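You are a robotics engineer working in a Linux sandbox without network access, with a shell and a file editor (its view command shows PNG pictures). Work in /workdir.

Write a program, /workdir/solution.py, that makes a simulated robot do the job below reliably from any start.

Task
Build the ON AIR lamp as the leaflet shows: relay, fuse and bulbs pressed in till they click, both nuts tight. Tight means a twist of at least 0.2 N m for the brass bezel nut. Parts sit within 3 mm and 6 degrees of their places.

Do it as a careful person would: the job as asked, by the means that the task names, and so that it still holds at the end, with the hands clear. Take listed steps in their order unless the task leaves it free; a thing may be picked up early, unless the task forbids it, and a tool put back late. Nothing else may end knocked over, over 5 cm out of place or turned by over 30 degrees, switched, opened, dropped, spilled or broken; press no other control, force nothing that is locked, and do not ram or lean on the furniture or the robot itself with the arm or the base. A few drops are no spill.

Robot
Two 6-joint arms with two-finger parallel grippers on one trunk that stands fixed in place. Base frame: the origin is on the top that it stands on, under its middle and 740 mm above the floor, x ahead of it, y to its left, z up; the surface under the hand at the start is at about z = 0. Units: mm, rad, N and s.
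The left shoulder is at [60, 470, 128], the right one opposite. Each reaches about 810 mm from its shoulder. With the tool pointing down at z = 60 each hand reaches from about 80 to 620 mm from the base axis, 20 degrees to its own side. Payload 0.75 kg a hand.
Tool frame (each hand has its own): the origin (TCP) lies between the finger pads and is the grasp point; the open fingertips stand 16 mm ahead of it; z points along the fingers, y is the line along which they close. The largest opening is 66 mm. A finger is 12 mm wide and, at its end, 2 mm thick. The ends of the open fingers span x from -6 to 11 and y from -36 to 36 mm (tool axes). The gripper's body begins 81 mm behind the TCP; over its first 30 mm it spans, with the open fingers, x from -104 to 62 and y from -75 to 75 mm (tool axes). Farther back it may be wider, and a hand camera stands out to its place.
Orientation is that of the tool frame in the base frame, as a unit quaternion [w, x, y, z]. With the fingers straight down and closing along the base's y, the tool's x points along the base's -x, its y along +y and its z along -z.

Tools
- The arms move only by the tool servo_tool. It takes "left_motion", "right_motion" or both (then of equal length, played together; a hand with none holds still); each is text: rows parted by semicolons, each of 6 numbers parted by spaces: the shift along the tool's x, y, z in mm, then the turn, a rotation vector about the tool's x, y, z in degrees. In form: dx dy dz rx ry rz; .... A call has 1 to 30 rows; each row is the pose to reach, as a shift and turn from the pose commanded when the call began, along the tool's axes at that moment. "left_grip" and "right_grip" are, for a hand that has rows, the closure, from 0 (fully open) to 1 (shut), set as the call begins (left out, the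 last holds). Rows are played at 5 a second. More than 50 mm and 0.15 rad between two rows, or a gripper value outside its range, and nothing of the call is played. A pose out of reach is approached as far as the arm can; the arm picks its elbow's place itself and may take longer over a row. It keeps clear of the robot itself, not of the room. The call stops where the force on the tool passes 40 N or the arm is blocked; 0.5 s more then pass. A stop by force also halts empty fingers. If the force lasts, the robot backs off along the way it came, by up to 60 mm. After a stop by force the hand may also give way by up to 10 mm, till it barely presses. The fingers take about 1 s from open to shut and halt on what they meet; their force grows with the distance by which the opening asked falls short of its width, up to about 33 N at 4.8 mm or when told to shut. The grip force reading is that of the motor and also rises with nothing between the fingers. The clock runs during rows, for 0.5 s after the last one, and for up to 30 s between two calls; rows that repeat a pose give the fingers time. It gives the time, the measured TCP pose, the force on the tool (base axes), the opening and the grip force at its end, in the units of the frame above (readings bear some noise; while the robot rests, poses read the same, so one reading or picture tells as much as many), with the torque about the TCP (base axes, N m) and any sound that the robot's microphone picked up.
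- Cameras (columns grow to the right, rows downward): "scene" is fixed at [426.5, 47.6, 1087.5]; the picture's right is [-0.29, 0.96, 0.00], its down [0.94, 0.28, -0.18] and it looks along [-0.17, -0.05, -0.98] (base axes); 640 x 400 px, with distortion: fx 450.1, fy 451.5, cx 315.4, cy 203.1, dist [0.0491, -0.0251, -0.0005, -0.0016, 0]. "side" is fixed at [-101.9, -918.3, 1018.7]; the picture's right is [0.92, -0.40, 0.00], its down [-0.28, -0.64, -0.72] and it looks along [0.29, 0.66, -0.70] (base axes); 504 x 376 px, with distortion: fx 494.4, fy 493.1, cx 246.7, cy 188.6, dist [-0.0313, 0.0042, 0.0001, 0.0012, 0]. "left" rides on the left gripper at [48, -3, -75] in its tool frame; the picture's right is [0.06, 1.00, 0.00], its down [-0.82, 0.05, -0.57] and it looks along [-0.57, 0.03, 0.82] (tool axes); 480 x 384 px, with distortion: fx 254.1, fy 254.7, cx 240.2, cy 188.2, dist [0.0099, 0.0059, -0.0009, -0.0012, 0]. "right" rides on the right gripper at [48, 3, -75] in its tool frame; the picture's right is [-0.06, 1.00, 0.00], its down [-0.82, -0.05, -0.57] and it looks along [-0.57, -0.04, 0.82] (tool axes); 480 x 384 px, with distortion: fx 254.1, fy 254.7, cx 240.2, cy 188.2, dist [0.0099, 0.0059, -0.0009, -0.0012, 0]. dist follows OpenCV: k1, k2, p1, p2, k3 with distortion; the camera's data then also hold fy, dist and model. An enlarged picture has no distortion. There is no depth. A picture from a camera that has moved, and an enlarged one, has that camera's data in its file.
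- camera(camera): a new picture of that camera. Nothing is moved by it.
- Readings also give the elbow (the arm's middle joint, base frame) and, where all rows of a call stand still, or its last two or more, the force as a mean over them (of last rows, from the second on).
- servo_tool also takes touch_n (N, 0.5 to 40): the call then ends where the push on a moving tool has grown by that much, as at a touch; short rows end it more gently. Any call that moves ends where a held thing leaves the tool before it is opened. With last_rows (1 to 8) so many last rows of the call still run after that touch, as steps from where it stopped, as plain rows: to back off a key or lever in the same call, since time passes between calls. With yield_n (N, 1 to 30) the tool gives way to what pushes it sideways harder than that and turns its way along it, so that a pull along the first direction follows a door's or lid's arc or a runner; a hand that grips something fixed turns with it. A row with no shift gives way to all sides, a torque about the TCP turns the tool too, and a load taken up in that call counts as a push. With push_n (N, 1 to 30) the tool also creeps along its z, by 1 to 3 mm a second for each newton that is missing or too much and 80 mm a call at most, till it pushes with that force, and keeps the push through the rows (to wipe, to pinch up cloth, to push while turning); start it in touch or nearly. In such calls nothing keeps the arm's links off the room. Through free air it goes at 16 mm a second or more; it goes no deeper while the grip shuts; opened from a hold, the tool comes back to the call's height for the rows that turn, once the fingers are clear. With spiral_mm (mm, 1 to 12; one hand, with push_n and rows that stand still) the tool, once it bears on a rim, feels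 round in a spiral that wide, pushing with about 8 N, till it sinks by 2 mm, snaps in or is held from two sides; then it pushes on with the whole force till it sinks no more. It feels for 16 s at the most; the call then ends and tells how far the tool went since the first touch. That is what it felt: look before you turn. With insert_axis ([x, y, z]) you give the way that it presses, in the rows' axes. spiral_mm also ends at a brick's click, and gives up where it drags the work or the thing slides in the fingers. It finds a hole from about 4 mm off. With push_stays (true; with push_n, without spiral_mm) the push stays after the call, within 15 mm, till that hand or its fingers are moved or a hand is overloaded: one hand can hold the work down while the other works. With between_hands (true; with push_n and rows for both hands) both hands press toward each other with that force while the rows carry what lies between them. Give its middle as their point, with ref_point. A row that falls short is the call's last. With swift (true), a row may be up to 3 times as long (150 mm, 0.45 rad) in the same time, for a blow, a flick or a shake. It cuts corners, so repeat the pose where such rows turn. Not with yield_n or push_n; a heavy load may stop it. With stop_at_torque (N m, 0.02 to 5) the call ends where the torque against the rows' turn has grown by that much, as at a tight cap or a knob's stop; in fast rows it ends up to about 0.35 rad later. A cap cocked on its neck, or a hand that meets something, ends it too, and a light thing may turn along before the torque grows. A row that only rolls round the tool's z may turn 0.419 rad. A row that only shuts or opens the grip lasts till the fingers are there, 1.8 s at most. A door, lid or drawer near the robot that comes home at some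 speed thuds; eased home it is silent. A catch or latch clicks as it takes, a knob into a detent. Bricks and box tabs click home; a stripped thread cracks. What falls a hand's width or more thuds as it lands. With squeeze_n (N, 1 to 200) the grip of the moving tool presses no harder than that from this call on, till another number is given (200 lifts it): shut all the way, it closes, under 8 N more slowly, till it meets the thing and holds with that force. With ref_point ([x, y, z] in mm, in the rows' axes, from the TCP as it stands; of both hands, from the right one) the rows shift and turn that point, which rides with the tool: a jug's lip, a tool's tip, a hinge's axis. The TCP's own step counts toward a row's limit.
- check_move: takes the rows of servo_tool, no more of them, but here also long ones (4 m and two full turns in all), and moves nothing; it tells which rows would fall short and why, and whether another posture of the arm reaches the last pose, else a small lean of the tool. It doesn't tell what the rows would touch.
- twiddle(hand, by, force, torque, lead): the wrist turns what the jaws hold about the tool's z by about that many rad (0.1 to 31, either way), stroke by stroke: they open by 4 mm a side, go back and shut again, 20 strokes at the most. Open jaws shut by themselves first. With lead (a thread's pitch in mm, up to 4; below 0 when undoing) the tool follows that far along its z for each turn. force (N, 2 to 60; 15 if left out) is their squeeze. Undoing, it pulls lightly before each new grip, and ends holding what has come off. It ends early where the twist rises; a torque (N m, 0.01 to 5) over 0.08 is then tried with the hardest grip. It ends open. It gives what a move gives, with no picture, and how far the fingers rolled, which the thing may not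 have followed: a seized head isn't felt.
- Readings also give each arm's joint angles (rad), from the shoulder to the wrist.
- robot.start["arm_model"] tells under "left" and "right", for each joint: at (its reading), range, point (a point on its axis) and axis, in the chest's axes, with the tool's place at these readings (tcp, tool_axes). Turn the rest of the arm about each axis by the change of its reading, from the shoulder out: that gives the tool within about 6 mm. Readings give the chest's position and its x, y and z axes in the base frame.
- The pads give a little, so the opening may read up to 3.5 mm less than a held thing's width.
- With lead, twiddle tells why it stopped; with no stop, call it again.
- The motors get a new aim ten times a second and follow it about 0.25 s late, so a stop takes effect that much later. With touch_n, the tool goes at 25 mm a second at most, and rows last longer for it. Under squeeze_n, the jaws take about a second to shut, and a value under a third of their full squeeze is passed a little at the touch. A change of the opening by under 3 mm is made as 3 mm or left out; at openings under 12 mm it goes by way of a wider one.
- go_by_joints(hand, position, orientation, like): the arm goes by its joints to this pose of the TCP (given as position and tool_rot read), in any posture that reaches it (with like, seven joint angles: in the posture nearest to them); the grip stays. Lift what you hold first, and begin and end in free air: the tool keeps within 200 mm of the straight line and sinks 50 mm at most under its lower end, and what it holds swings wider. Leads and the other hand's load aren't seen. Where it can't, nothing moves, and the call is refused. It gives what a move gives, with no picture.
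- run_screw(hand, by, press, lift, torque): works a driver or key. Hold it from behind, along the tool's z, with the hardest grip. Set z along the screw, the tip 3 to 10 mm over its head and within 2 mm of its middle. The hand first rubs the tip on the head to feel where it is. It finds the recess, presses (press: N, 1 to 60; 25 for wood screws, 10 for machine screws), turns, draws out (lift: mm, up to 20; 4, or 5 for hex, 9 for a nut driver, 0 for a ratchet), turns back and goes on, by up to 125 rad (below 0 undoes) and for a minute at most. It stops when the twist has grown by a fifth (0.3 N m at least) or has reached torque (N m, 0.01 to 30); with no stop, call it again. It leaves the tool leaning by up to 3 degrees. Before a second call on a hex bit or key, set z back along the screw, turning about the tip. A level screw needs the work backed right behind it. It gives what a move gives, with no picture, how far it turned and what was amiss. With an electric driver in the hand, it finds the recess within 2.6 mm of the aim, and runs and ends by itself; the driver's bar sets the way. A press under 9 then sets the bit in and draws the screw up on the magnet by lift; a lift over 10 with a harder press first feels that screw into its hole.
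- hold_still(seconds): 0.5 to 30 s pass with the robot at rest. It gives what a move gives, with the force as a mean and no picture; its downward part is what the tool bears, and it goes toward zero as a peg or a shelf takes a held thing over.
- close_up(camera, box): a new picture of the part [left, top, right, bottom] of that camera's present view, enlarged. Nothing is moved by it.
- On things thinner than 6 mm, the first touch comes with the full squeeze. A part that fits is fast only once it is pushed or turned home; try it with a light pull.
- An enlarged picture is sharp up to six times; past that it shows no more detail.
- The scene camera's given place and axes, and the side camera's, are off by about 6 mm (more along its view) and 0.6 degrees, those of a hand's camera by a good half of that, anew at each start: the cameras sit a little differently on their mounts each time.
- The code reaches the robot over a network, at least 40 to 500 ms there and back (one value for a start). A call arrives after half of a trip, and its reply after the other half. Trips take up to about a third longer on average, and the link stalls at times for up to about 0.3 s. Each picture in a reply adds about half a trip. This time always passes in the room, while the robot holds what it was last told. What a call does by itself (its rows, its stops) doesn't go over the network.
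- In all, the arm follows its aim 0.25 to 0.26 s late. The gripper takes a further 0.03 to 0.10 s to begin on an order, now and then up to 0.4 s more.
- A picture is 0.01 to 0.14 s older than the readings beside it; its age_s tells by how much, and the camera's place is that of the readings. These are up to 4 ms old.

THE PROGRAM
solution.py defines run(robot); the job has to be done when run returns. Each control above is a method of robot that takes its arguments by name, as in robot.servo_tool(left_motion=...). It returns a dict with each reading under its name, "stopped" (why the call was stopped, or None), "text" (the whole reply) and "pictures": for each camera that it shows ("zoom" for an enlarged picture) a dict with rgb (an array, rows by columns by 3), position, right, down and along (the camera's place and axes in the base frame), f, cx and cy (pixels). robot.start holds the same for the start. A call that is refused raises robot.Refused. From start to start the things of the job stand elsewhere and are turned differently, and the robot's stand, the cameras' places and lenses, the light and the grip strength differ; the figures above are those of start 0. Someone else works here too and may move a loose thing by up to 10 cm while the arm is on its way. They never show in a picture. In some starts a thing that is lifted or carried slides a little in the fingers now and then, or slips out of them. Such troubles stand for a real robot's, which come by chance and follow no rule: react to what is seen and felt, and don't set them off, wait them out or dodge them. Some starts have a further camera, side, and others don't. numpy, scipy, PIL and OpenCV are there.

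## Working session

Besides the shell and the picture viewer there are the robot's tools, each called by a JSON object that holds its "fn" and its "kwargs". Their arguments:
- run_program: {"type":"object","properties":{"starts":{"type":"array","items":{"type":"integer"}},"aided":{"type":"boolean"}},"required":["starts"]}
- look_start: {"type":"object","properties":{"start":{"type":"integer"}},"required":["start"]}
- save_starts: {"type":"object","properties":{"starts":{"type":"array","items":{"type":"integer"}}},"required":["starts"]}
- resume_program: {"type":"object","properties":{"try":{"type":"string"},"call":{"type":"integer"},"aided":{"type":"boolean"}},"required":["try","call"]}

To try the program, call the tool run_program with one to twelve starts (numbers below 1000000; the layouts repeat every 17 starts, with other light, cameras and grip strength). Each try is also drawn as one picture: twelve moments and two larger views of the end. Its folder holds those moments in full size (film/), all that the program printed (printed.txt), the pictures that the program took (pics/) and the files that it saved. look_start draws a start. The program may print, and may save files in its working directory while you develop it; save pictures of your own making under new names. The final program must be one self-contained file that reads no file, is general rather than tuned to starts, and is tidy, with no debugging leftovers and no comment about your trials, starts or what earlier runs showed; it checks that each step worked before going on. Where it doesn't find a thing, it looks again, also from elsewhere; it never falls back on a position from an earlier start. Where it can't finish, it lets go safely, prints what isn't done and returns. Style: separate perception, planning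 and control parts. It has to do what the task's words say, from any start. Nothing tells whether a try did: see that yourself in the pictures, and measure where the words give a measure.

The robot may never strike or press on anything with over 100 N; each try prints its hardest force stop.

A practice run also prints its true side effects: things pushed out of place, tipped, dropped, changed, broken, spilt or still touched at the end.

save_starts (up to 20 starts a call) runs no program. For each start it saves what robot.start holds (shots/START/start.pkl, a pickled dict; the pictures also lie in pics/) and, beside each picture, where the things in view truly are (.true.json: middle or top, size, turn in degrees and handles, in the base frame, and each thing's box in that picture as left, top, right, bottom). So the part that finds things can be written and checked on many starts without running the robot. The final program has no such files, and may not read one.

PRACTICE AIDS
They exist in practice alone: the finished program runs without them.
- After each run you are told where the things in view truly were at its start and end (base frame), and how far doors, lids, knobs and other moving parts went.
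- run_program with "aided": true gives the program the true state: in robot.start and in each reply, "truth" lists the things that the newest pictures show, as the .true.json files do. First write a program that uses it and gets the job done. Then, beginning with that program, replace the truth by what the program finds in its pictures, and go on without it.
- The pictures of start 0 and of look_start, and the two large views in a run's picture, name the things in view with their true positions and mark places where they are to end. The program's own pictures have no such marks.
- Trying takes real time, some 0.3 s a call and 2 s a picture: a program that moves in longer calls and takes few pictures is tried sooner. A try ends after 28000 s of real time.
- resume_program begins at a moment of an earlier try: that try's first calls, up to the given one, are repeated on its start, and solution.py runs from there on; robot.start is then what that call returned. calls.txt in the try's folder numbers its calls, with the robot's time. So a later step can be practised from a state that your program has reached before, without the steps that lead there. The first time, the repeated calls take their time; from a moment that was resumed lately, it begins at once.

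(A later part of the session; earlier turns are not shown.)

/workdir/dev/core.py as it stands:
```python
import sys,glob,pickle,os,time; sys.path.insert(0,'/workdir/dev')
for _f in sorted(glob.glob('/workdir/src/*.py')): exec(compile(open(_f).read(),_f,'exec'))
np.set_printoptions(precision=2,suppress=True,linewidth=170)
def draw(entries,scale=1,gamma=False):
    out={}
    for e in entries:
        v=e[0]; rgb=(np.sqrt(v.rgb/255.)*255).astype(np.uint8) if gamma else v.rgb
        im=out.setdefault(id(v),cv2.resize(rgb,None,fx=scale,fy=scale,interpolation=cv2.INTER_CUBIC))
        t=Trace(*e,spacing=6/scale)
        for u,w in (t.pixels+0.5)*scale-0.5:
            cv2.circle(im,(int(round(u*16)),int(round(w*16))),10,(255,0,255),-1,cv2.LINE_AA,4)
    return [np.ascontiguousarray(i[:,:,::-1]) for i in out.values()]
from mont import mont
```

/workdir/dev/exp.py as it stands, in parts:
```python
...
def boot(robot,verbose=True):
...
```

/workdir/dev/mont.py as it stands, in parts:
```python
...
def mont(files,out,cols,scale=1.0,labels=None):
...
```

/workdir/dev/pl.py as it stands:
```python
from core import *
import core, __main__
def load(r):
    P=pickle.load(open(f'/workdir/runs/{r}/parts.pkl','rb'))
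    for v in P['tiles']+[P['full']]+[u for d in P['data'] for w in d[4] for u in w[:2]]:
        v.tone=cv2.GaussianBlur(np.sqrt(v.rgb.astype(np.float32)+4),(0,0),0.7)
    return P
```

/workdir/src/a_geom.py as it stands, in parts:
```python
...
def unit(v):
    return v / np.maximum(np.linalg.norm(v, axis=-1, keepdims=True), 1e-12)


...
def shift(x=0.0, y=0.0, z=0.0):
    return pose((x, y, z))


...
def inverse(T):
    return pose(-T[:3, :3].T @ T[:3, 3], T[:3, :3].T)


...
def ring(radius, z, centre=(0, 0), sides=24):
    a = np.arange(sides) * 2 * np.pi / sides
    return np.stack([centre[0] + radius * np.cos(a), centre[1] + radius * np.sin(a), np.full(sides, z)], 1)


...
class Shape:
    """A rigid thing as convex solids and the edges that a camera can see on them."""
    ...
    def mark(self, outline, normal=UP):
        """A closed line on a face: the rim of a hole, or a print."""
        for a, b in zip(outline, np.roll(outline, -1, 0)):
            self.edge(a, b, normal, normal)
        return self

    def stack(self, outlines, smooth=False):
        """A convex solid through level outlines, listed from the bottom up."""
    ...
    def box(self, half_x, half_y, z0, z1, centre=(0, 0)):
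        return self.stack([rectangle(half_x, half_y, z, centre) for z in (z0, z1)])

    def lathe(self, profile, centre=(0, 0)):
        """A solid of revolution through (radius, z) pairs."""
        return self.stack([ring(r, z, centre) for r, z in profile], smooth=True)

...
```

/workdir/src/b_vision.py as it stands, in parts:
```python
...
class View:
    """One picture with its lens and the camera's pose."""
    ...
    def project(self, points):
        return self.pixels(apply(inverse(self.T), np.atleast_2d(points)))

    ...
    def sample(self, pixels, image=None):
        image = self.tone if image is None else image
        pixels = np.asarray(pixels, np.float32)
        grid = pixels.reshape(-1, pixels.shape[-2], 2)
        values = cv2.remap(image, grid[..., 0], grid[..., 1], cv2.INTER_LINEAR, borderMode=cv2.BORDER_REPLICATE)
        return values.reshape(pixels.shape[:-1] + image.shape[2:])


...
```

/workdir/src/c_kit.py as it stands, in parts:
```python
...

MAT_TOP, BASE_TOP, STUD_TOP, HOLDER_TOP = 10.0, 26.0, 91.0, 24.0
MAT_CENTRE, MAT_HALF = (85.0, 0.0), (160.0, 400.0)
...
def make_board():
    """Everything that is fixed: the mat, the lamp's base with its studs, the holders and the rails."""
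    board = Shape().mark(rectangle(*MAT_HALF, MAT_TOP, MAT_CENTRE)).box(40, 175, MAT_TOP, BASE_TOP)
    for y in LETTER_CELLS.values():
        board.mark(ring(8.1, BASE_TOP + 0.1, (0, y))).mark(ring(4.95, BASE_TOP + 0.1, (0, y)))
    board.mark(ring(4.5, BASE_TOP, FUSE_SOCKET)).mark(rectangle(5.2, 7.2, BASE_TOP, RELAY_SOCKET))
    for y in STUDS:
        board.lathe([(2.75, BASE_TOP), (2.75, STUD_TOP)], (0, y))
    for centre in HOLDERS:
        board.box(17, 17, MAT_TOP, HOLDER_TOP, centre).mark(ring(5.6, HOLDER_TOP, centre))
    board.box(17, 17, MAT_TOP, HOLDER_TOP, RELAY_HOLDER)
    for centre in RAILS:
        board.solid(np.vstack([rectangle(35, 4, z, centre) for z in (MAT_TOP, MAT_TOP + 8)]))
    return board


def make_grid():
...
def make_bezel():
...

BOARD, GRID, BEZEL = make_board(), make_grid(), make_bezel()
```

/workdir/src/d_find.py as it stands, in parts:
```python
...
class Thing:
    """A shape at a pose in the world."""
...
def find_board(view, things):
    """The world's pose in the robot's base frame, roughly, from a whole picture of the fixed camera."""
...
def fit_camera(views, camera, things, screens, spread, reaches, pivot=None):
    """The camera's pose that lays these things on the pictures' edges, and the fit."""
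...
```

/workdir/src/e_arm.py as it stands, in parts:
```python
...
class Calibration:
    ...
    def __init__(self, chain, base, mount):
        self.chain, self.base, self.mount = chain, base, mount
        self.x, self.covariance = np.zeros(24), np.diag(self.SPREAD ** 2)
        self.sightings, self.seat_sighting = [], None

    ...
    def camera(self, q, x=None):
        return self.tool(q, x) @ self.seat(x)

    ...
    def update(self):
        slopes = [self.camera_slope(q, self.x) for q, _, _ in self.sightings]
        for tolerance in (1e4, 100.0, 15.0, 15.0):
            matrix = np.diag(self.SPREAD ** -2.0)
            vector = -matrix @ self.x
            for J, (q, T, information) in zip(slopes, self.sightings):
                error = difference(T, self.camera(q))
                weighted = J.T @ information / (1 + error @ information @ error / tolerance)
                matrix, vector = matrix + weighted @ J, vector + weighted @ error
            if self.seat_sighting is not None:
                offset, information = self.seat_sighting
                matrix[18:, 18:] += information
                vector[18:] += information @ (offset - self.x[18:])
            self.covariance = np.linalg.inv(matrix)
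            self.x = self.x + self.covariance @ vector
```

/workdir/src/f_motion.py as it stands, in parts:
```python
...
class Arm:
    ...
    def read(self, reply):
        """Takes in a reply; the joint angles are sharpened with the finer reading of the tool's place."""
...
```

View /workdir/view/a.png

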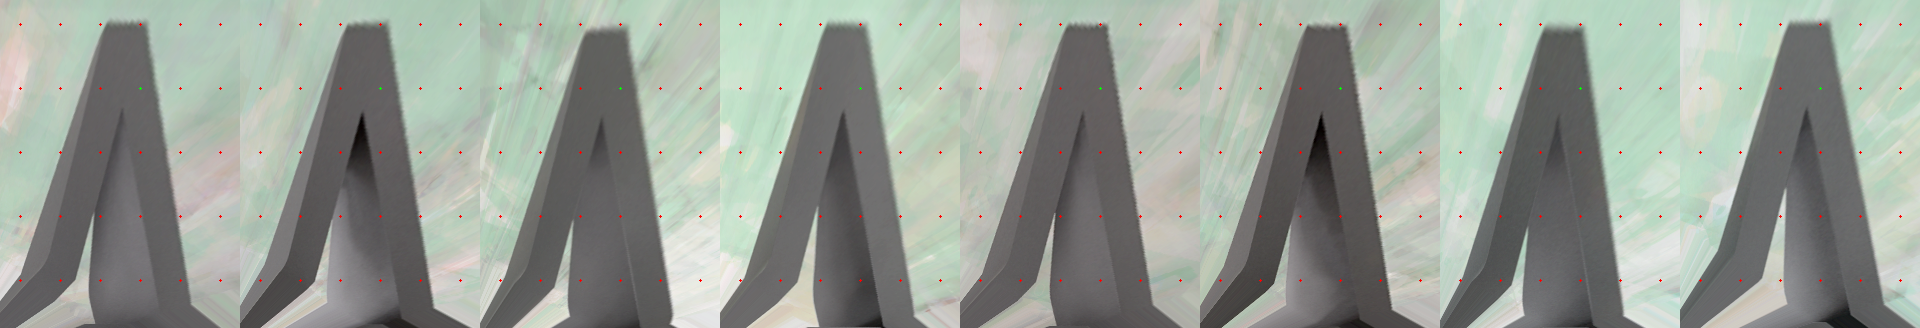

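```bash
cd /workdir; python3 - <<'E'
p='/workdir/src/c_kit.py'; s=open(p).read()
s=s.replace("10.0, 26.0, 91.0, 24.0","10.0, 26.0, 92.0, 24.0")
s=s.replace("board.lathe([(2.75, BASE_TOP), (2.75, STUD_TOP)], (0, y))","board.lathe([(2.8, BASE_TOP), (2.9, STUD_TOP - 1), (2.0, STUD_TOP)], (0, y), sides=12)")
s=s.replace('''BOARD, GRID, BEZEL = make_board(), make_grid(), make_bezel()
''','''# The letters as strokes through (up, right) points on the lens's face.
STROKES = {
    "O": [[(13, -3.9), (13, 3.9), (7.8, 9.1), (-7.8, 9.1), (-13, 3.9), (-13, -3.9), (-7.8, -9.1), (7.8, -9.1),
           (13, -3.9)]],
    "N": [[(-13, -9.1), (13, -9.1), (-13, 9.1), (13, 9.1)]],
    "A": [[(-12.6, -10.2), (13, 0), (-12.6, 10.2)], [(-4.7, -6), (-4.7, 6)]],
    "I": [[(13, 0), (-13, 0)]],
    "R": [[(-13, -7.7), (13, -7.7), (13, 3.9), (9.1, 8.6), (3.4, 8.6), (-0.4, 3.9), (-0.4, -7.7)],
          [(-0.4, 1.5), (-13, 9.1)]]}
FACE_SCALE, FACE_HALF = 10, 17
FLANGE_BOTTOM, FLANGE_TOP, LENS_TOP = 7.0, 9.4, 21.0


def letter_mask(letter):
    """The letter as a picture; rows run along the lens's x, columns along its y."""
    mask = np.zeros((2 * FACE_HALF * FACE_SCALE + 1,) * 2, np.uint8)
    for stroke in STROKES[letter]:
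        points = np.array(stroke, float) * (1, -1)
        for a, b in zip(points, points[1:]):
            along = unit(b - a)
            across = 2.35 * along[::-1] * (1, -1)
            a, b = a - 2.1 * along, b + 2.1 * along
            corners = (np.array([a + across, b + across, b - across, a - across]) + FACE_HALF) * FACE_SCALE
            cv2.fillConvexPoly(mask, np.round(corners[:, ::-1]).astype(np.int32), 1)
    return mask


def make_lens(letter=None):
    lens = Shape().box(24, 21, 0, FLANGE_BOTTOM).box(27.5, 23.5, FLANGE_BOTTOM, FLANGE_TOP)
    lens.box(20.8, 18.8, FLANGE_TOP, LENS_TOP)
    if letter:
        for contour in cv2.findContours(letter_mask(letter), cv2.RETR_LIST, cv2.CHAIN_APPROX_NONE)[0]:
            outline = cv2.approxPolyDP(contour, 5, True)[:, 0, ::-1] / FACE_SCALE - FACE_HALF
            lens.mark(np.c_[outline, np.full(len(outline), LENS_TOP + 0.4)])
    return lens


def make_bulb():
    bulb = Shape().lathe([(4.6, 0), (4.6, 8)]).lathe([(7, 8), (7, 16)])
    return bulb.lathe([(7, 16), (9.05, 21.1), (9.05, 31), (7.3, 35.5), (3.6, 38.1), (0.5, 38.7)])


def make_fuse():
    return Shape().lathe([(3.5, 0), (4.25, 0.8), (4.25, 8.7)]).lathe([(7.05, 8.7), (7.05, 27.7), (6, 28.8)])


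def make_relay():
    return Shape().box(4.5, 6.9, 0, 9).box(8.3, 10.8, 9, 34.8)


def make_nut():
    return Shape().lathe([(8, 0), (8, 4)]).lathe([(12.6, 4), (12.6, 13)]).mark(ring(3.25, 13))


BOARD, GRID, BEZEL = make_board(), make_grid(), make_bezel()
BULB, FUSE, RELAY, NUT = make_bulb(), make_fuse(), make_relay(), make_nut()
LENSES = {letter: make_lens(letter) for letter in (None, *STROKES)}
LETTER_MASKS = {letter: letter_mask(letter) for letter in STROKES}
''')
open(p,'w').write(s)
p='/workdir/src/a_geom.py'; s=open(p).read()
s=s.replace('''    def lathe(self, profile, centre=(0, 0)):''','''    def lathe(self, profile, centre=(0, 0), sides=24):''').replace("[ring(r, z, centre) for r, z in profile]","[ring(r, z, centre, sides) for r, z in profile]")
open(p,'w').write(s)
p='/workdir/src/e_arm.py'; s=open(p).read()
s=s.replace("self.sightings, self.seat_sighting = [], None","self.sightings = []")
a=s.index("            if self.seat_sighting is not None:"); b=s.index("            self.covariance = np.linalg.inv(matrix)")
s=s[:a]+s[b:]
open(p,'w').write(s)
E
cat > solution.py <<'E'
import sys; sys.path.insert(0,'/workdir/dev')
from exp import *
def run(robot):
    rig,things,full,tiles=boot(robot)
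    truth=robot.camera(camera='scene')['truth']; truth=truth['things'] if isinstance(truth,dict) else truth
    y0=[t for t in truth if 'bezel' in t['name'] and 'black' in t['name']][0]['centre'][1]
    for v in tiles+[full]: v.tone=None
    pickle.dump(dict(data=[],full=full,tiles=tiles,truth=truth,y0=y0),open('parts.pkl','wb'))
E
python3 -c "import solution"
```

```text
(no output)
```

{"fn": "run_program", "kwargs": {"starts": [17,20,22,25,27,29,31,32,33], "aided": true}}

```text
start 17: the program ran to its end; ended at 15 s after 15 calls; force stops 0; side effects: none; picture: runs/015_start17/film.png
truly, at the start (base frame, mm): white reflector grid middle [370.0, -65.0, 32.0], turned -90.0 degrees; red letter lens middle [263.0, -352.0, 21.0], turned -14.0 degrees; red letter lens middle [165.0, -181.0, 16.0], turned -85.0 degrees; red letter lens middle [257.0, 288.0, 21.0], turned 73.0 degrees; red letter lens middle [370.0, 227.0, 21.0], turned 77.0 degrees; red letter lens middle [153.0, 124.0, 11.0], turned -88.0 degrees; black lamp bezel middle [463.0, -65.0, 22.0], turned -90.0 degrees; blue tally relay middle [415.0, 353.0, 13.0], turned -59.0 degrees; orange fuse carrier middle [365.0, -278.0, 17.0], turned 142.0 degrees; push-in bulb middle [341.0, 374.0, 9.0], turned -149.0 degrees; push-in bulb middle [348.0, 319.0, 19.0], turned -147.0 degrees; push-in bulb middle [496.0, 319.0, 19.0], turned -119.0 degrees; push-in bulb middle [455.0, -298.0, 18.0], turned 68.0 degrees; push-in bulb middle [475.0, -396.0, 19.0], turned 175.0 degrees; brass bezel nut middle [371.0, -442.0, 17.0], turned -18.0 degrees; brass bezel nut middle [492.0, -332.0, 17.0], turned 176.0 degrees
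truly, at the end (base frame, mm): white reflector grid middle [370.0, -65.0, 32.0], turned -90.0 degrees; red letter lens middle [263.0, -352.0, 21.0], turned -14.0 degrees; red letter lens middle [165.0, -181.0, 16.0], turned -85.0 degrees; red letter lens middle [257.0, 288.0, 21.0], turned 73.0 degrees; red letter lens middle [370.0, 227.0, 21.0], turned 77.0 degrees; red letter lens middle [153.0, 124.0, 11.0], turned -88.0 degrees; black lamp bezel middle [463.0, -65.0, 22.0], turned -90.0 degrees; blue tally relay middle [415.0, 353.0, 13.0], turned -59.0 degrees; orange fuse carrier middle [365.0, -278.0, 17.0], turned 142.0 degrees; push-in bulb middle [341.0, 374.0, 9.0], turned -149.0 degrees; push-in bulb middle [348.0, 319.0, 19.0], turned -147.0 degrees; push-in bulb middle [496.0, 319.0, 19.0], turned -119.0 degrees; push-in bulb middle [455.0, -298.0, 18.0], turned 68.0 degrees; push-in bulb middle [475.0, -396.0, 19.0], turned 175.0 degrees; brass bezel nut middle [371.0, -442.0, 17.0], turned -18.0 degrees; brass bezel nut middle [492.0, -332.0, 17.0], turned 176.0 degrees
board [257.37 -57.73   0.     0.     0.     0.  ] [-0.36 -0.51  0.71 -0.28  0.09 -0.39] 0.9497727816311887 9 [-257.36   59.48    0.      0.      0.     -0.39]

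start 20: the program ran to its end; ended at 16 s after 13 calls; force stops 0; side effects: none; picture: runs/015_start20/film.png
truly, at the start (base frame, mm): white reflector grid middle [370.0, 35.0, 32.0], turned -90.0 degrees; red letter lens middle [172.0, -74.0, 17.0], turned 174.0 degrees; red letter lens middle [175.0, -313.0, 18.0], turned -178.0 degrees; red letter lens middle [292.0, 301.0, 21.0], turned 107.0 degrees; red letter lens middle [423.0, 493.0, 11.0], turned 113.0 degrees; red letter lens middle [193.0, 373.0, 21.0], turned -112.0 degrees; black lamp bezel middle [463.0, 35.0, 22.0], turned -90.0 degrees; blue tally relay middle [348.0, 401.0, 19.0], turned 179.0 degrees; orange fuse carrier middle [358.0, -237.0, 17.0], turned -102.0 degrees; push-in bulb middle [425.0, 431.0, 19.0], turned -53.0 degrees; push-in bulb middle [490.0, 354.0, 19.0], turned 43.0 degrees; push-in bulb middle [383.0, 335.0, 19.0], turned 121.0 degrees; push-in bulb middle [495.0, -336.0, 19.0], turned -25.0 degrees; push-in bulb middle [420.0, -193.0, 19.0], turned 168.0 degrees; brass bezel nut middle [402.0, -360.0, 17.0], turned 30.0 degrees; brass bezel nut middle [398.0, -239.0, 17.0], turned -155.0 degrees
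truly, at the end (base frame, mm): white reflector grid middle [370.0, 35.0, 32.0], turned -90.0 degrees; red letter lens middle [172.0, -74.0, 17.0], turned 174.0 degrees; red letter lens middle [175.0, -313.0, 18.0], turned -178.0 degrees; red letter lens middle [292.0, 301.0, 21.0], turned 107.0 degrees; red letter lens middle [423.0, 493.0, 11.0], turned 113.0 degrees; red letter lens middle [193.0, 373.0, 21.0], turned -112.0 degrees; black lamp bezel middle [463.0, 35.0, 22.0], turned -90.0 degrees; blue tally relay middle [348.0, 401.0, 19.0], turned 179.0 degrees; orange fuse carrier middle [358.0, -237.0, 17.0], turned -102.0 degrees; push-in bulb middle [425.0, 431.0, 19.0], turned -53.0 degrees; push-in bulb middle [490.0, 354.0, 19.0], turned 43.0 degrees; push-in bulb middle [383.0, 335.0, 19.0], turned 121.0 degrees; push-in bulb middle [495.0, -336.0, 19.0], turned -25.0 degrees; push-in bulb middle [420.0, -193.0, 19.0], turned 168.0 degrees; brass bezel nut middle [402.0, -360.0, 17.0], turned 30.0 degrees; brass bezel nut middle [398.0, -239.0, 17.0], turned -155.0 degrees
board [245.18  34.81   0.     0.     0.     0.  ] [-2.22 -0.35  1.11  0.13 -0.43 -0.25] 0.97576015309377 7 [-247.39  -33.63    0.      0.      0.     -0.25]

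start 22: the program ran to its end; ended at 15 s after 13 calls; force stops 0; side effects: none; picture: runs/015_start22/film.png
truly, at the start (base frame, mm): white reflector grid middle [351.0, 68.0, 32.0], turned -87.0 degrees; red letter lens middle [224.0, -324.0, 21.0], turned -166.0 degrees; red letter lens middle [152.0, -80.0, 15.0], turned 50.0 degrees; red letter lens middle [173.0, 256.0, 17.0], turned -179.0 degrees; red letter lens middle [512.0, 420.0, 19.0], turned -166.0 degrees; red letter lens middle [251.0, 353.0, 21.0], turned 8.0 degrees; black lamp bezel middle [463.0, 35.0, 22.0], turned -90.0 degrees; blue tally relay middle [330.0, 457.0, 9.0], turned 88.0 degrees; orange fuse carrier middle [469.0, -182.0, 17.0], turned 172.0 degrees; push-in bulb middle [350.0, 374.0, 19.0], turned -104.0 degrees; push-in bulb middle [311.0, 355.0, 19.0], turned -165.0 degrees; push-in bulb middle [383.0, 381.0, 19.0], turned 177.0 degrees; push-in bulb middle [427.0, -171.0, 19.0], turned -103.0 degrees; push-in bulb middle [403.0, -264.0, 19.0], turned -97.0 degrees; brass bezel nut middle [504.0, -234.0, 17.0], turned -103.0 degrees; brass bezel nut middle [417.0, -374.0, 10.0], turned -161.0 degrees
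truly, at the end (base frame, mm): white reflector grid middle [351.0, 68.0, 32.0], turned -87.0 degrees; red letter lens middle [224.0, -324.0, 21.0], turned -166.0 degrees; red letter lens middle [152.0, -80.0, 15.0], turned 50.0 degrees; red letter lens middle [173.0, 256.0, 17.0], turned -179.0 degrees; red letter lens middle [512.0, 420.0, 19.0], turned -166.0 degrees; red letter lens middle [251.0, 353.0, 21.0], turned 8.0 degrees; black lamp bezel middle [463.0, 35.0, 22.0], turned -90.0 degrees; blue tally relay middle [330.0, 457.0, 9.0], turned 88.0 degrees; orange fuse carrier middle [469.0, -182.0, 17.0], turned 172.0 degrees; push-in bulb middle [350.0, 374.0, 19.0], turned -104.0 degrees; push-in bulb middle [311.0, 355.0, 19.0], turned -165.0 degrees; push-in bulb middle [383.0, 381.0, 19.0], turned 177.0 degrees; push-in bulb middle [427.0, -171.0, 19.0], turned -103.0 degrees; push-in bulb middle [403.0, -264.0, 19.0], turned -97.0 degrees; brass bezel nut middle [504.0, -234.0, 17.0], turned -103.0 degrees; brass bezel nut middle [417.0, -374.0, 10.0], turned -161.0 degrees
board [261.05  21.04   0.     0.     0.     0.  ] [-2.59 -2.41  0.76  0.34  0.14 -0.18] 0.7304068030337854 7 [-263.74  -22.23    0.      0.      0.     -0.18]

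start 25: the program ran to its end; ended at 19 s after 16 calls; force stops 0; side effects: none; picture: runs/015_start25/film.png
truly, at the start (base frame, mm): white reflector grid middle [362.0, 44.0, 32.0], turned -90.0 degrees; red letter lens middle [169.0, -288.0, 17.0], turned -23.0 degrees; red letter lens middle [283.0, -371.0, 19.0], turned 160.0 degrees; red letter lens middle [221.0, 305.0, 21.0], turned 2.0 degrees; red letter lens middle [306.0, 288.0, 21.0], turned 17.0 degrees; red letter lens middle [245.0, 375.0, 21.0], turned -90.0 degrees; black lamp bezel middle [463.0, 35.0, 22.0], turned -90.0 degrees; blue tally relay middle [511.0, 394.0, 17.0], turned 74.0 degrees; orange fuse carrier middle [461.0, -197.0, 17.0], turned -121.0 degrees; push-in bulb middle [346.0, 460.0, 8.0], turned 61.0 degrees; push-in bulb middle [375.0, 402.0, 19.0], turned -116.0 degrees; push-in bulb middle [448.0, 472.0, 9.0], turned 113.0 degrees; push-in bulb middle [451.0, -251.0, 30.0], turned 101.0 degrees; push-in bulb middle [340.0, -153.0, 19.0], turned 173.0 degrees; brass bezel nut middle [389.0, -177.0, 17.0], turned -18.0 degrees; brass bezel nut middle [404.0, -239.0, 17.0], turned -9.0 degrees
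truly, at the end (base frame, mm): white reflector grid middle [362.0, 44.0, 32.0], turned -90.0 degrees; red letter lens middle [169.0, -288.0, 17.0], turned -23.0 degrees; red letter lens middle [283.0, -371.0, 19.0], turned 160.0 degrees; red letter lens middle [221.0, 305.0, 21.0], turned 2.0 degrees; red letter lens middle [306.0, 288.0, 21.0], turned 17.0 degrees; red letter lens middle [245.0, 375.0, 21.0], turned -90.0 degrees; black lamp bezel middle [463.0, 35.0, 22.0], turned -90.0 degrees; blue tally relay middle [511.0, 394.0, 17.0], turned 74.0 degrees; orange fuse carrier middle [461.0, -197.0, 17.0], turned -121.0 degrees; push-in bulb middle [346.0, 460.0, 8.0], turned 61.0 degrees; push-in bulb middle [375.0, 402.0, 19.0], turned -116.0 degrees; push-in bulb middle [448.0, 472.0, 9.0], turned 113.0 degrees; push-in bulb middle [451.0, -251.0, 30.0], turned 101.0 degrees; push-in bulb middle [340.0, -153.0, 19.0], turned 173.0 degrees; brass bezel nut middle [389.0, -177.0, 17.0], turned -18.0 degrees; brass bezel nut middle [404.0, -239.0, 17.0], turned -9.0 degrees
board [255.29  39.14   0.     0.     0.     0.  ] [-3.9   0.37 -6.26  0.01  0.11  0.15] 0.8033976287382764 10 [-259.13  -39.66    0.      0.      0.      0.15]

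start 27: the program ran to its end; ended at 20 s after 13 calls; force stops 0; side effects: none; picture: runs/015_start27/film.png
truly, at the start (base frame, mm): white reflector grid middle [370.0, 35.0, 32.0], turned -90.0 degrees; red letter lens middle [187.0, -345.0, 21.0], turned -64.0 degrees; red letter lens middle [153.0, -179.0, 15.0], turned 142.0 degrees; red letter lens middle [283.0, 289.0, 21.0], turned -176.0 degrees; red letter lens middle [509.0, 445.0, 18.0], turned 139.0 degrees; red letter lens middle [157.0, 285.0, 16.0], turned 111.0 degrees; black lamp bezel middle [463.0, 35.0, 22.0], turned -90.0 degrees; blue tally relay middle [308.0, 473.0, 9.0], turned -178.0 degrees; orange fuse carrier middle [533.0, -363.0, 7.0], turned 60.0 degrees; push-in bulb middle [402.0, 334.0, 19.0], turned 65.0 degrees; push-in bulb middle [303.0, 423.0, 19.0], turned 12.0 degrees; push-in bulb middle [395.0, 476.0, 9.0], turned 110.0 degrees; push-in bulb middle [383.0, -263.0, 19.0], turned -31.0 degrees; push-in bulb middle [376.0, -158.0, 19.0], turned 81.0 degrees; brass bezel nut middle [377.0, -215.0, 17.0], turned 86.0 degrees; brass bezel nut middle [338.0, -256.0, 17.0], turned -96.0 degrees
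truly, at the end (base frame, mm): white reflector grid middle [370.0, 35.0, 32.0], turned -90.0 degrees; red letter lens middle [187.0, -345.0, 21.0], turned -64.0 degrees; red letter lens middle [153.0, -179.0, 15.0], turned 142.0 degrees; red letter lens middle [283.0, 289.0, 21.0], turned -176.0 degrees; red letter lens middle [509.0, 445.0, 18.0], turned 139.0 degrees; red letter lens middle [157.0, 285.0, 16.0], turned 111.0 degrees; black lamp bezel middle [463.0, 35.0, 22.0], turned -90.0 degrees; blue tally relay middle [308.0, 473.0, 9.0], turned -178.0 degrees; orange fuse carrier middle [533.0, -363.0, 7.0], turned 60.0 degrees; push-in bulb middle [402.0, 334.0, 19.0], turned 65.0 degrees; push-in bulb middle [303.0, 423.0, 19.0], turned 12.0 degrees; push-in bulb middle [395.0, 476.0, 9.0], turned 110.0 degrees; push-in bulb middle [383.0, -263.0, 19.0], turned -31.0 degrees; push-in bulb middle [376.0, -158.0, 19.0], turned 81.0 degrees; brass bezel nut middle [377.0, -215.0, 17.0], turned 86.0 degrees; brass bezel nut middle [338.0, -256.0, 17.0], turned -96.0 degrees
board [253.07  31.03   0.     0.     0.     0.  ] [-1.69 -1.58  2.93  0.32 -0.21  0.34] 0.9618722876627402 7 [-254.5   -34.52    0.      0.      0.      0.34]

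start 29: the program ran to its end; ended at 22 s after 14 calls; force stops 0; side effects: none; picture: runs/015_start29/film.png
truly, at the start (base frame, mm): white reflector grid middle [370.0, 35.0, 32.0], turned -90.0 degrees; red letter lens middle [214.0, -341.0, 21.0], turned -44.0 degrees; red letter lens middle [178.0, -212.0, 19.0], turned 24.0 degrees; red letter lens middle [219.0, 272.0, 21.0], turned -57.0 degrees; red letter lens middle [389.0, 379.0, 21.0], turned 9.0 degrees; red letter lens middle [263.0, 361.0, 21.0], turned 16.0 degrees; black lamp bezel middle [463.0, 35.0, 22.0], turned -90.0 degrees; blue tally relay middle [480.0, 238.0, 19.0], turned -9.0 degrees; orange fuse carrier middle [305.0, -205.0, 17.0], turned 176.0 degrees; push-in bulb middle [445.0, 345.0, 35.0], turned 119.0 degrees; push-in bulb middle [334.0, 264.0, 19.0], turned -82.0 degrees; push-in bulb middle [455.0, 481.0, 9.0], turned -130.0 degrees; push-in bulb middle [497.0, -351.0, 19.0], turned -63.0 degrees; push-in bulb middle [450.0, -358.0, 19.0], turned 154.0 degrees; brass bezel nut middle [503.0, -207.0, 17.0], turned 138.0 degrees; brass bezel nut middle [364.0, -339.0, 17.0], turned 54.0 degrees
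truly, at the end (base frame, mm): white reflector grid middle [370.0, 35.0, 32.0], turned -90.0 degrees; red letter lens middle [214.0, -341.0, 21.0], turned -44.0 degrees; red letter lens middle [178.0, -212.0, 19.0], turned 24.0 degrees; red letter lens middle [219.0, 272.0, 21.0], turned -57.0 degrees; red letter lens middle [389.0, 379.0, 21.0], turned 9.0 degrees; red letter lens middle [263.0, 361.0, 21.0], turned 16.0 degrees; black lamp bezel middle [463.0, 35.0, 22.0], turned -90.0 degrees; blue tally relay middle [480.0, 238.0, 19.0], turned -9.0 degrees; orange fuse carrier middle [305.0, -205.0, 17.0], turned 176.0 degrees; push-in bulb middle [445.0, 345.0, 35.0], turned 119.0 degrees; push-in bulb middle [334.0, 264.0, 19.0], turned -82.0 degrees; push-in bulb middle [455.0, 481.0, 9.0], turned -130.0 degrees; push-in bulb middle [497.0, -351.0, 19.0], turned -63.0 degrees; push-in bulb middle [450.0, -358.0, 19.0], turned 154.0 degrees; brass bezel nut middle [503.0, -207.0, 17.0], turned 138.0 degrees; brass bezel nut middle [364.0, -339.0, 17.0], turned 54.0 degrees
board [263.63  27.49   0.     0.     0.     0.  ] [-3.51  1.73 -6.35  0.15  0.13  0.12] 0.9758930142530353 8 [-267.12  -26.48    0.      0.      0.      0.12]

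start 31: the program ran to its end; ended at 19 s after 11 calls; force stops 0; side effects: none; picture: runs/015_start31/film.png
truly, at the start (base frame, mm): white reflector grid middle [370.0, 35.0, 32.0], turned -90.0 degrees; red letter lens middle [284.0, -181.0, 21.0], turned 82.0 degrees; red letter lens middle [162.0, -147.0, 16.0], turned -154.0 degrees; red letter lens middle [146.0, 247.0, 11.0], turned 110.0 degrees; red letter lens middle [314.0, 453.0, 17.0], turned 117.0 degrees; red letter lens middle [206.0, 386.0, 21.0], turned 110.0 degrees; black lamp bezel middle [463.0, 35.0, 22.0], turned -90.0 degrees; blue tally relay middle [347.0, 344.0, 19.0], turned 48.0 degrees; orange fuse carrier middle [487.0, -168.0, 17.0], turned -151.0 degrees; push-in bulb middle [326.0, 280.0, 19.0], turned 111.0 degrees; push-in bulb middle [501.0, 347.0, 19.0], turned -19.0 degrees; push-in bulb middle [492.0, 425.0, 19.0], turned 72.0 degrees; push-in bulb middle [290.0, -399.0, 9.0], turned 56.0 degrees; push-in bulb middle [388.0, -188.0, 19.0], turned -131.0 degrees; brass bezel nut middle [514.0, -281.0, 9.0], turned 178.0 degrees; brass bezel nut middle [349.0, -336.0, 17.0], turned 90.0 degrees
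truly, at the end (base frame, mm): white reflector grid middle [370.0, 35.0, 32.0], turned -90.0 degrees; red letter lens middle [284.0, -181.0, 21.0], turned 82.0 degrees; red letter lens middle [162.0, -147.0, 16.0], turned -154.0 degrees; red letter lens middle [146.0, 247.0, 11.0], turned 110.0 degrees; red letter lens middle [314.0, 453.0, 17.0], turned 117.0 degrees; red letter lens middle [206.0, 386.0, 21.0], turned 110.0 degrees; black lamp bezel middle [463.0, 35.0, 22.0], turned -90.0 degrees; blue tally relay middle [347.0, 344.0, 19.0], turned 48.0 degrees; orange fuse carrier middle [487.0, -168.0, 17.0], turned -151.0 degrees; push-in bulb middle [326.0, 280.0, 19.0], turned 111.0 degrees; push-in bulb middle [501.0, 347.0, 19.0], turned -19.0 degrees; push-in bulb middle [492.0, 425.0, 19.0], turned 72.0 degrees; push-in bulb middle [290.0, -399.0, 9.0], turned 56.0 degrees; push-in bulb middle [388.0, -188.0, 19.0], turned -131.0 degrees; brass bezel nut middle [514.0, -281.0, 9.0], turned 178.0 degrees; brass bezel nut middle [349.0, -336.0, 17.0], turned 90.0 degrees
board [268.77  32.45   0.     0.     0.     0.  ] [ 2.51  1.72 -8.19  0.31  0.26 -0.24] 0.9859370223173342 5 [-266.48  -29.11    0.      0.      0.     -0.24]

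start 32: the program ran to its end; ended at 18 s after 14 calls; force stops 0; side effects: none; picture: runs/015_start32/film.png
truly, at the start (base frame, mm): white reflector grid middle [370.0, 35.0, 32.0], turned -90.0 degrees; red letter lens middle [147.0, -287.0, 11.0], turned 169.0 degrees; red letter lens middle [212.0, -207.0, 21.0], turned -11.0 degrees; red letter lens middle [159.0, 211.0, 13.0], turned 93.0 degrees; red letter lens middle [420.0, 491.0, 11.0], turned 130.0 degrees; red letter lens middle [231.0, 352.0, 21.0], turned 79.0 degrees; black lamp bezel middle [463.0, 35.0, 22.0], turned -90.0 degrees; blue tally relay middle [374.0, 431.0, 19.0], turned -44.0 degrees; orange fuse carrier middle [324.0, -202.0, 17.0], turned 170.0 degrees; push-in bulb middle [359.0, 485.0, 9.0], turned 3.0 degrees; push-in bulb middle [450.0, 260.0, 19.0], turned -50.0 degrees; push-in bulb middle [312.0, 489.0, 9.0], turned -107.0 degrees; push-in bulb middle [339.0, -406.0, 9.0], turned 96.0 degrees; push-in bulb middle [314.0, -311.0, 19.0], turned -61.0 degrees; brass bezel nut middle [372.0, -169.0, 17.0], turned 130.0 degrees; brass bezel nut middle [398.0, -371.0, 12.0], turned -44.0 degrees
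truly, at the end (base frame, mm): white reflector grid middle [370.0, 35.0, 32.0], turned -90.0 degrees; red letter lens middle [147.0, -287.0, 11.0], turned 169.0 degrees; red letter lens middle [212.0, -207.0, 21.0], turned -11.0 degrees; red letter lens middle [159.0, 211.0, 13.0], turned 93.0 degrees; red letter lens middle [420.0, 491.0, 11.0], turned 130.0 degrees; red letter lens middle [231.0, 352.0, 21.0], turned 79.0 degrees; black lamp bezel middle [463.0, 35.0, 22.0], turned -90.0 degrees; blue tally relay middle [374.0, 431.0, 19.0], turned -44.0 degrees; orange fuse carrier middle [324.0, -202.0, 17.0], turned 170.0 degrees; push-in bulb middle [359.0, 485.0, 9.0], turned 3.0 degrees; push-in bulb middle [450.0, 260.0, 19.0], turned -50.0 degrees; push-in bulb middle [312.0, 489.0, 9.0], turned -107.0 degrees; push-in bulb middle [339.0, -406.0, 9.0], turned 96.0 degrees; push-in bulb middle [314.0, -311.0, 19.0], turned -61.0 degrees; brass bezel nut middle [372.0, -169.0, 17.0], turned 130.0 degrees; brass bezel nut middle [398.0, -371.0, 12.0], turned -44.0 degrees
board [258.77  44.05   0.     0.     0.     0.  ] [ 3.99  0.98 -9.35 -0.28 -0.25 -0.03] 0.9777958851089835 8 [-254.72  -42.99    0.      0.      0.     -0.03]

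start 33: the program ran to its end; ended at 16 s after 13 calls; force stops 0; side effects: none; picture: runs/015_start33/film.png
truly, at the start (base frame, mm): white reflector grid middle [370.0, -65.0, 32.0], turned -90.0 degrees; red letter lens middle [280.0, -432.0, 21.0], turned -13.0 degrees; red letter lens middle [200.0, -417.0, 21.0], turned 93.0 degrees; red letter lens middle [170.0, 166.0, 17.0], turned -177.0 degrees; red letter lens middle [468.0, 341.0, 19.0], turned 62.0 degrees; red letter lens middle [151.0, 90.0, 11.0], turned 24.0 degrees; black lamp bezel middle [463.0, -65.0, 22.0], turned -90.0 degrees; blue tally relay middle [385.0, 201.0, 19.0], turned 83.0 degrees; orange fuse carrier middle [539.0, -411.0, 7.0], turned 72.0 degrees; push-in bulb middle [345.0, 197.0, 19.0], turned 168.0 degrees; push-in bulb middle [329.0, 327.0, 19.0], turned 151.0 degrees; push-in bulb middle [418.0, 148.0, 19.0], turned -170.0 degrees; push-in bulb middle [417.0, -430.0, 19.0], turned -170.0 degrees; push-in bulb middle [398.0, -477.0, 11.0], turned -112.0 degrees; brass bezel nut middle [287.0, -292.0, 17.0], turned 99.0 degrees; brass bezel nut middle [381.0, -377.0, 17.0], turned 118.0 degrees
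truly, at the end (base frame, mm): white reflector grid middle [370.0, -65.0, 32.0], turned -90.0 degrees; red letter lens middle [280.0, -432.0, 21.0], turned -13.0 degrees; red letter lens middle [200.0, -417.0, 21.0], turned 93.0 degrees; red letter lens middle [170.0, 166.0, 17.0], turned -177.0 degrees; red letter lens middle [468.0, 341.0, 19.0], turned 62.0 degrees; red letter lens middle [151.0, 90.0, 11.0], turned 24.0 degrees; black lamp bezel middle [463.0, -65.0, 22.0], turned -90.0 degrees; blue tally relay middle [385.0, 201.0, 19.0], turned 83.0 degrees; orange fuse carrier middle [539.0, -411.0, 7.0], turned 72.0 degrees; push-in bulb middle [345.0, 197.0, 19.0], turned 168.0 degrees; push-in bulb middle [329.0, 327.0, 19.0], turned 151.0 degrees; push-in bulb middle [418.0, 148.0, 19.0], turned -170.0 degrees; push-in bulb middle [417.0, -430.0, 19.0], turned -170.0 degrees; push-in bulb middle [398.0, -477.0, 11.0], turned -112.0 degrees; brass bezel nut middle [287.0, -292.0, 17.0], turned 99.0 degrees; brass bezel nut middle [381.0, -377.0, 17.0], turned 118.0 degrees
board [241.41 -71.59   0.     0.     0.     0.  ] [-2.23  0.24  3.41  0.24 -0.53  0.51] 0.9797822706065319 6 [-244.07   68.95    0.      0.      0.      0.51]
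```

```bash
cd /workdir; cat >> src/d_find.py <<'E'


class Plan:
    """The table seen from straight above, pieced together from views; one pixel is one millimetre."""

    def __init__(self, views, low, high, z=18.0):
        self.low, self.z = np.array(low, float), z
        grid = np.stack(np.meshgrid(np.arange(low[0], high[0]), np.arange(low[1], high[1]), [z], indexing="ij"), -1)
        points, shape = grid.reshape(-1, 3), grid.shape[:2]
        self.rgb, self.source = np.zeros(shape + (3,), np.uint8), np.full(shape, -1)
        inset = np.zeros(shape)
        for k, view in enumerate(views):
            pixels = view.project(points).reshape(shape + (2,))
            depth = np.minimum(pixels, view.size - 1 - pixels).min(-1)
            better = depth > inset
            self.rgb[better] = view.sample(pixels, view.rgb)[better]
            self.source[better], inset[better] = k, depth[better]
E
cat > dev/sv.py <<'E'
from pl import *
def surveys():
    out={}
    for r in sorted(glob.glob('/workdir/runs/01[45]_*')):
        P=load(os.path.basename(r)); out[int(r.split('start')[1])]=P
    things=[Thing('board',BOARD,np.eye(4)),Thing('grid',GRID,shift(110,0,10)),Thing('bezel',BEZEL,shift(203,0,18))]
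    for r in ('005_start1','005_start4','005_start7','005_start13','006_start2','006_start6'):
        S=pickle.load(open(f'/workdir/runs/{r}/survey.pkl','rb')); full=View(S['scene']); tiles=[View(p) for p in S['tiles']]
        W=find_board(full,things); cam,f=fit_camera(tiles,inverse(W)@full.given,things,(),[10,10,10,1,1,1],(12,8,5,4,3,2),pivot=(90,0,20))
        for v in tiles+[full]: v.T=cam
        t=S['truth']; out[int(r.split('start')[1])]=dict(full=full,tiles=tiles,truth=t['things'] if isinstance(t,dict) else t,y0=S['y0'])
    for P in out.values():
        P.pop('data',0); P.pop('trails',0); P.pop('cal',0)
        for v in P['tiles']+[P['full']]: v.tone=None
    return dict(sorted(out.items(),key=lambda e:e[0]%17))
def all_surveys():
    f='/workdir/dev/surveys.pkl'
    if not os.path.exists(f): pickle.dump(surveys(),open(f,'wb'))
    for s,P in pickle.load(open(f,'rb')).items():
        for v in P['tiles']+[P['full']]: v.tone=cv2.GaussianBlur(np.sqrt(v.rgb.astype(np.float32)+4),(0,0),0.7)
        yield s,P
        for v in P['tiles']+[P['full']]: v.tone=None
if __name__=='__main__':
    ims=[];lab=[]
    for s,P in all_surveys():
        ims.append(Plan(P['tiles'],(-150,-520),(320,520)).rgb[::-1,::-1,::-1]); lab.append(s)
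    mont(ims[:9],'view/a.png',3,0.62,lab[:9]); mont(ims[9:],'view/b.png',3,0.62,lab[9:])
E
python3 dev/sv.py
```

```text
(no output)
```

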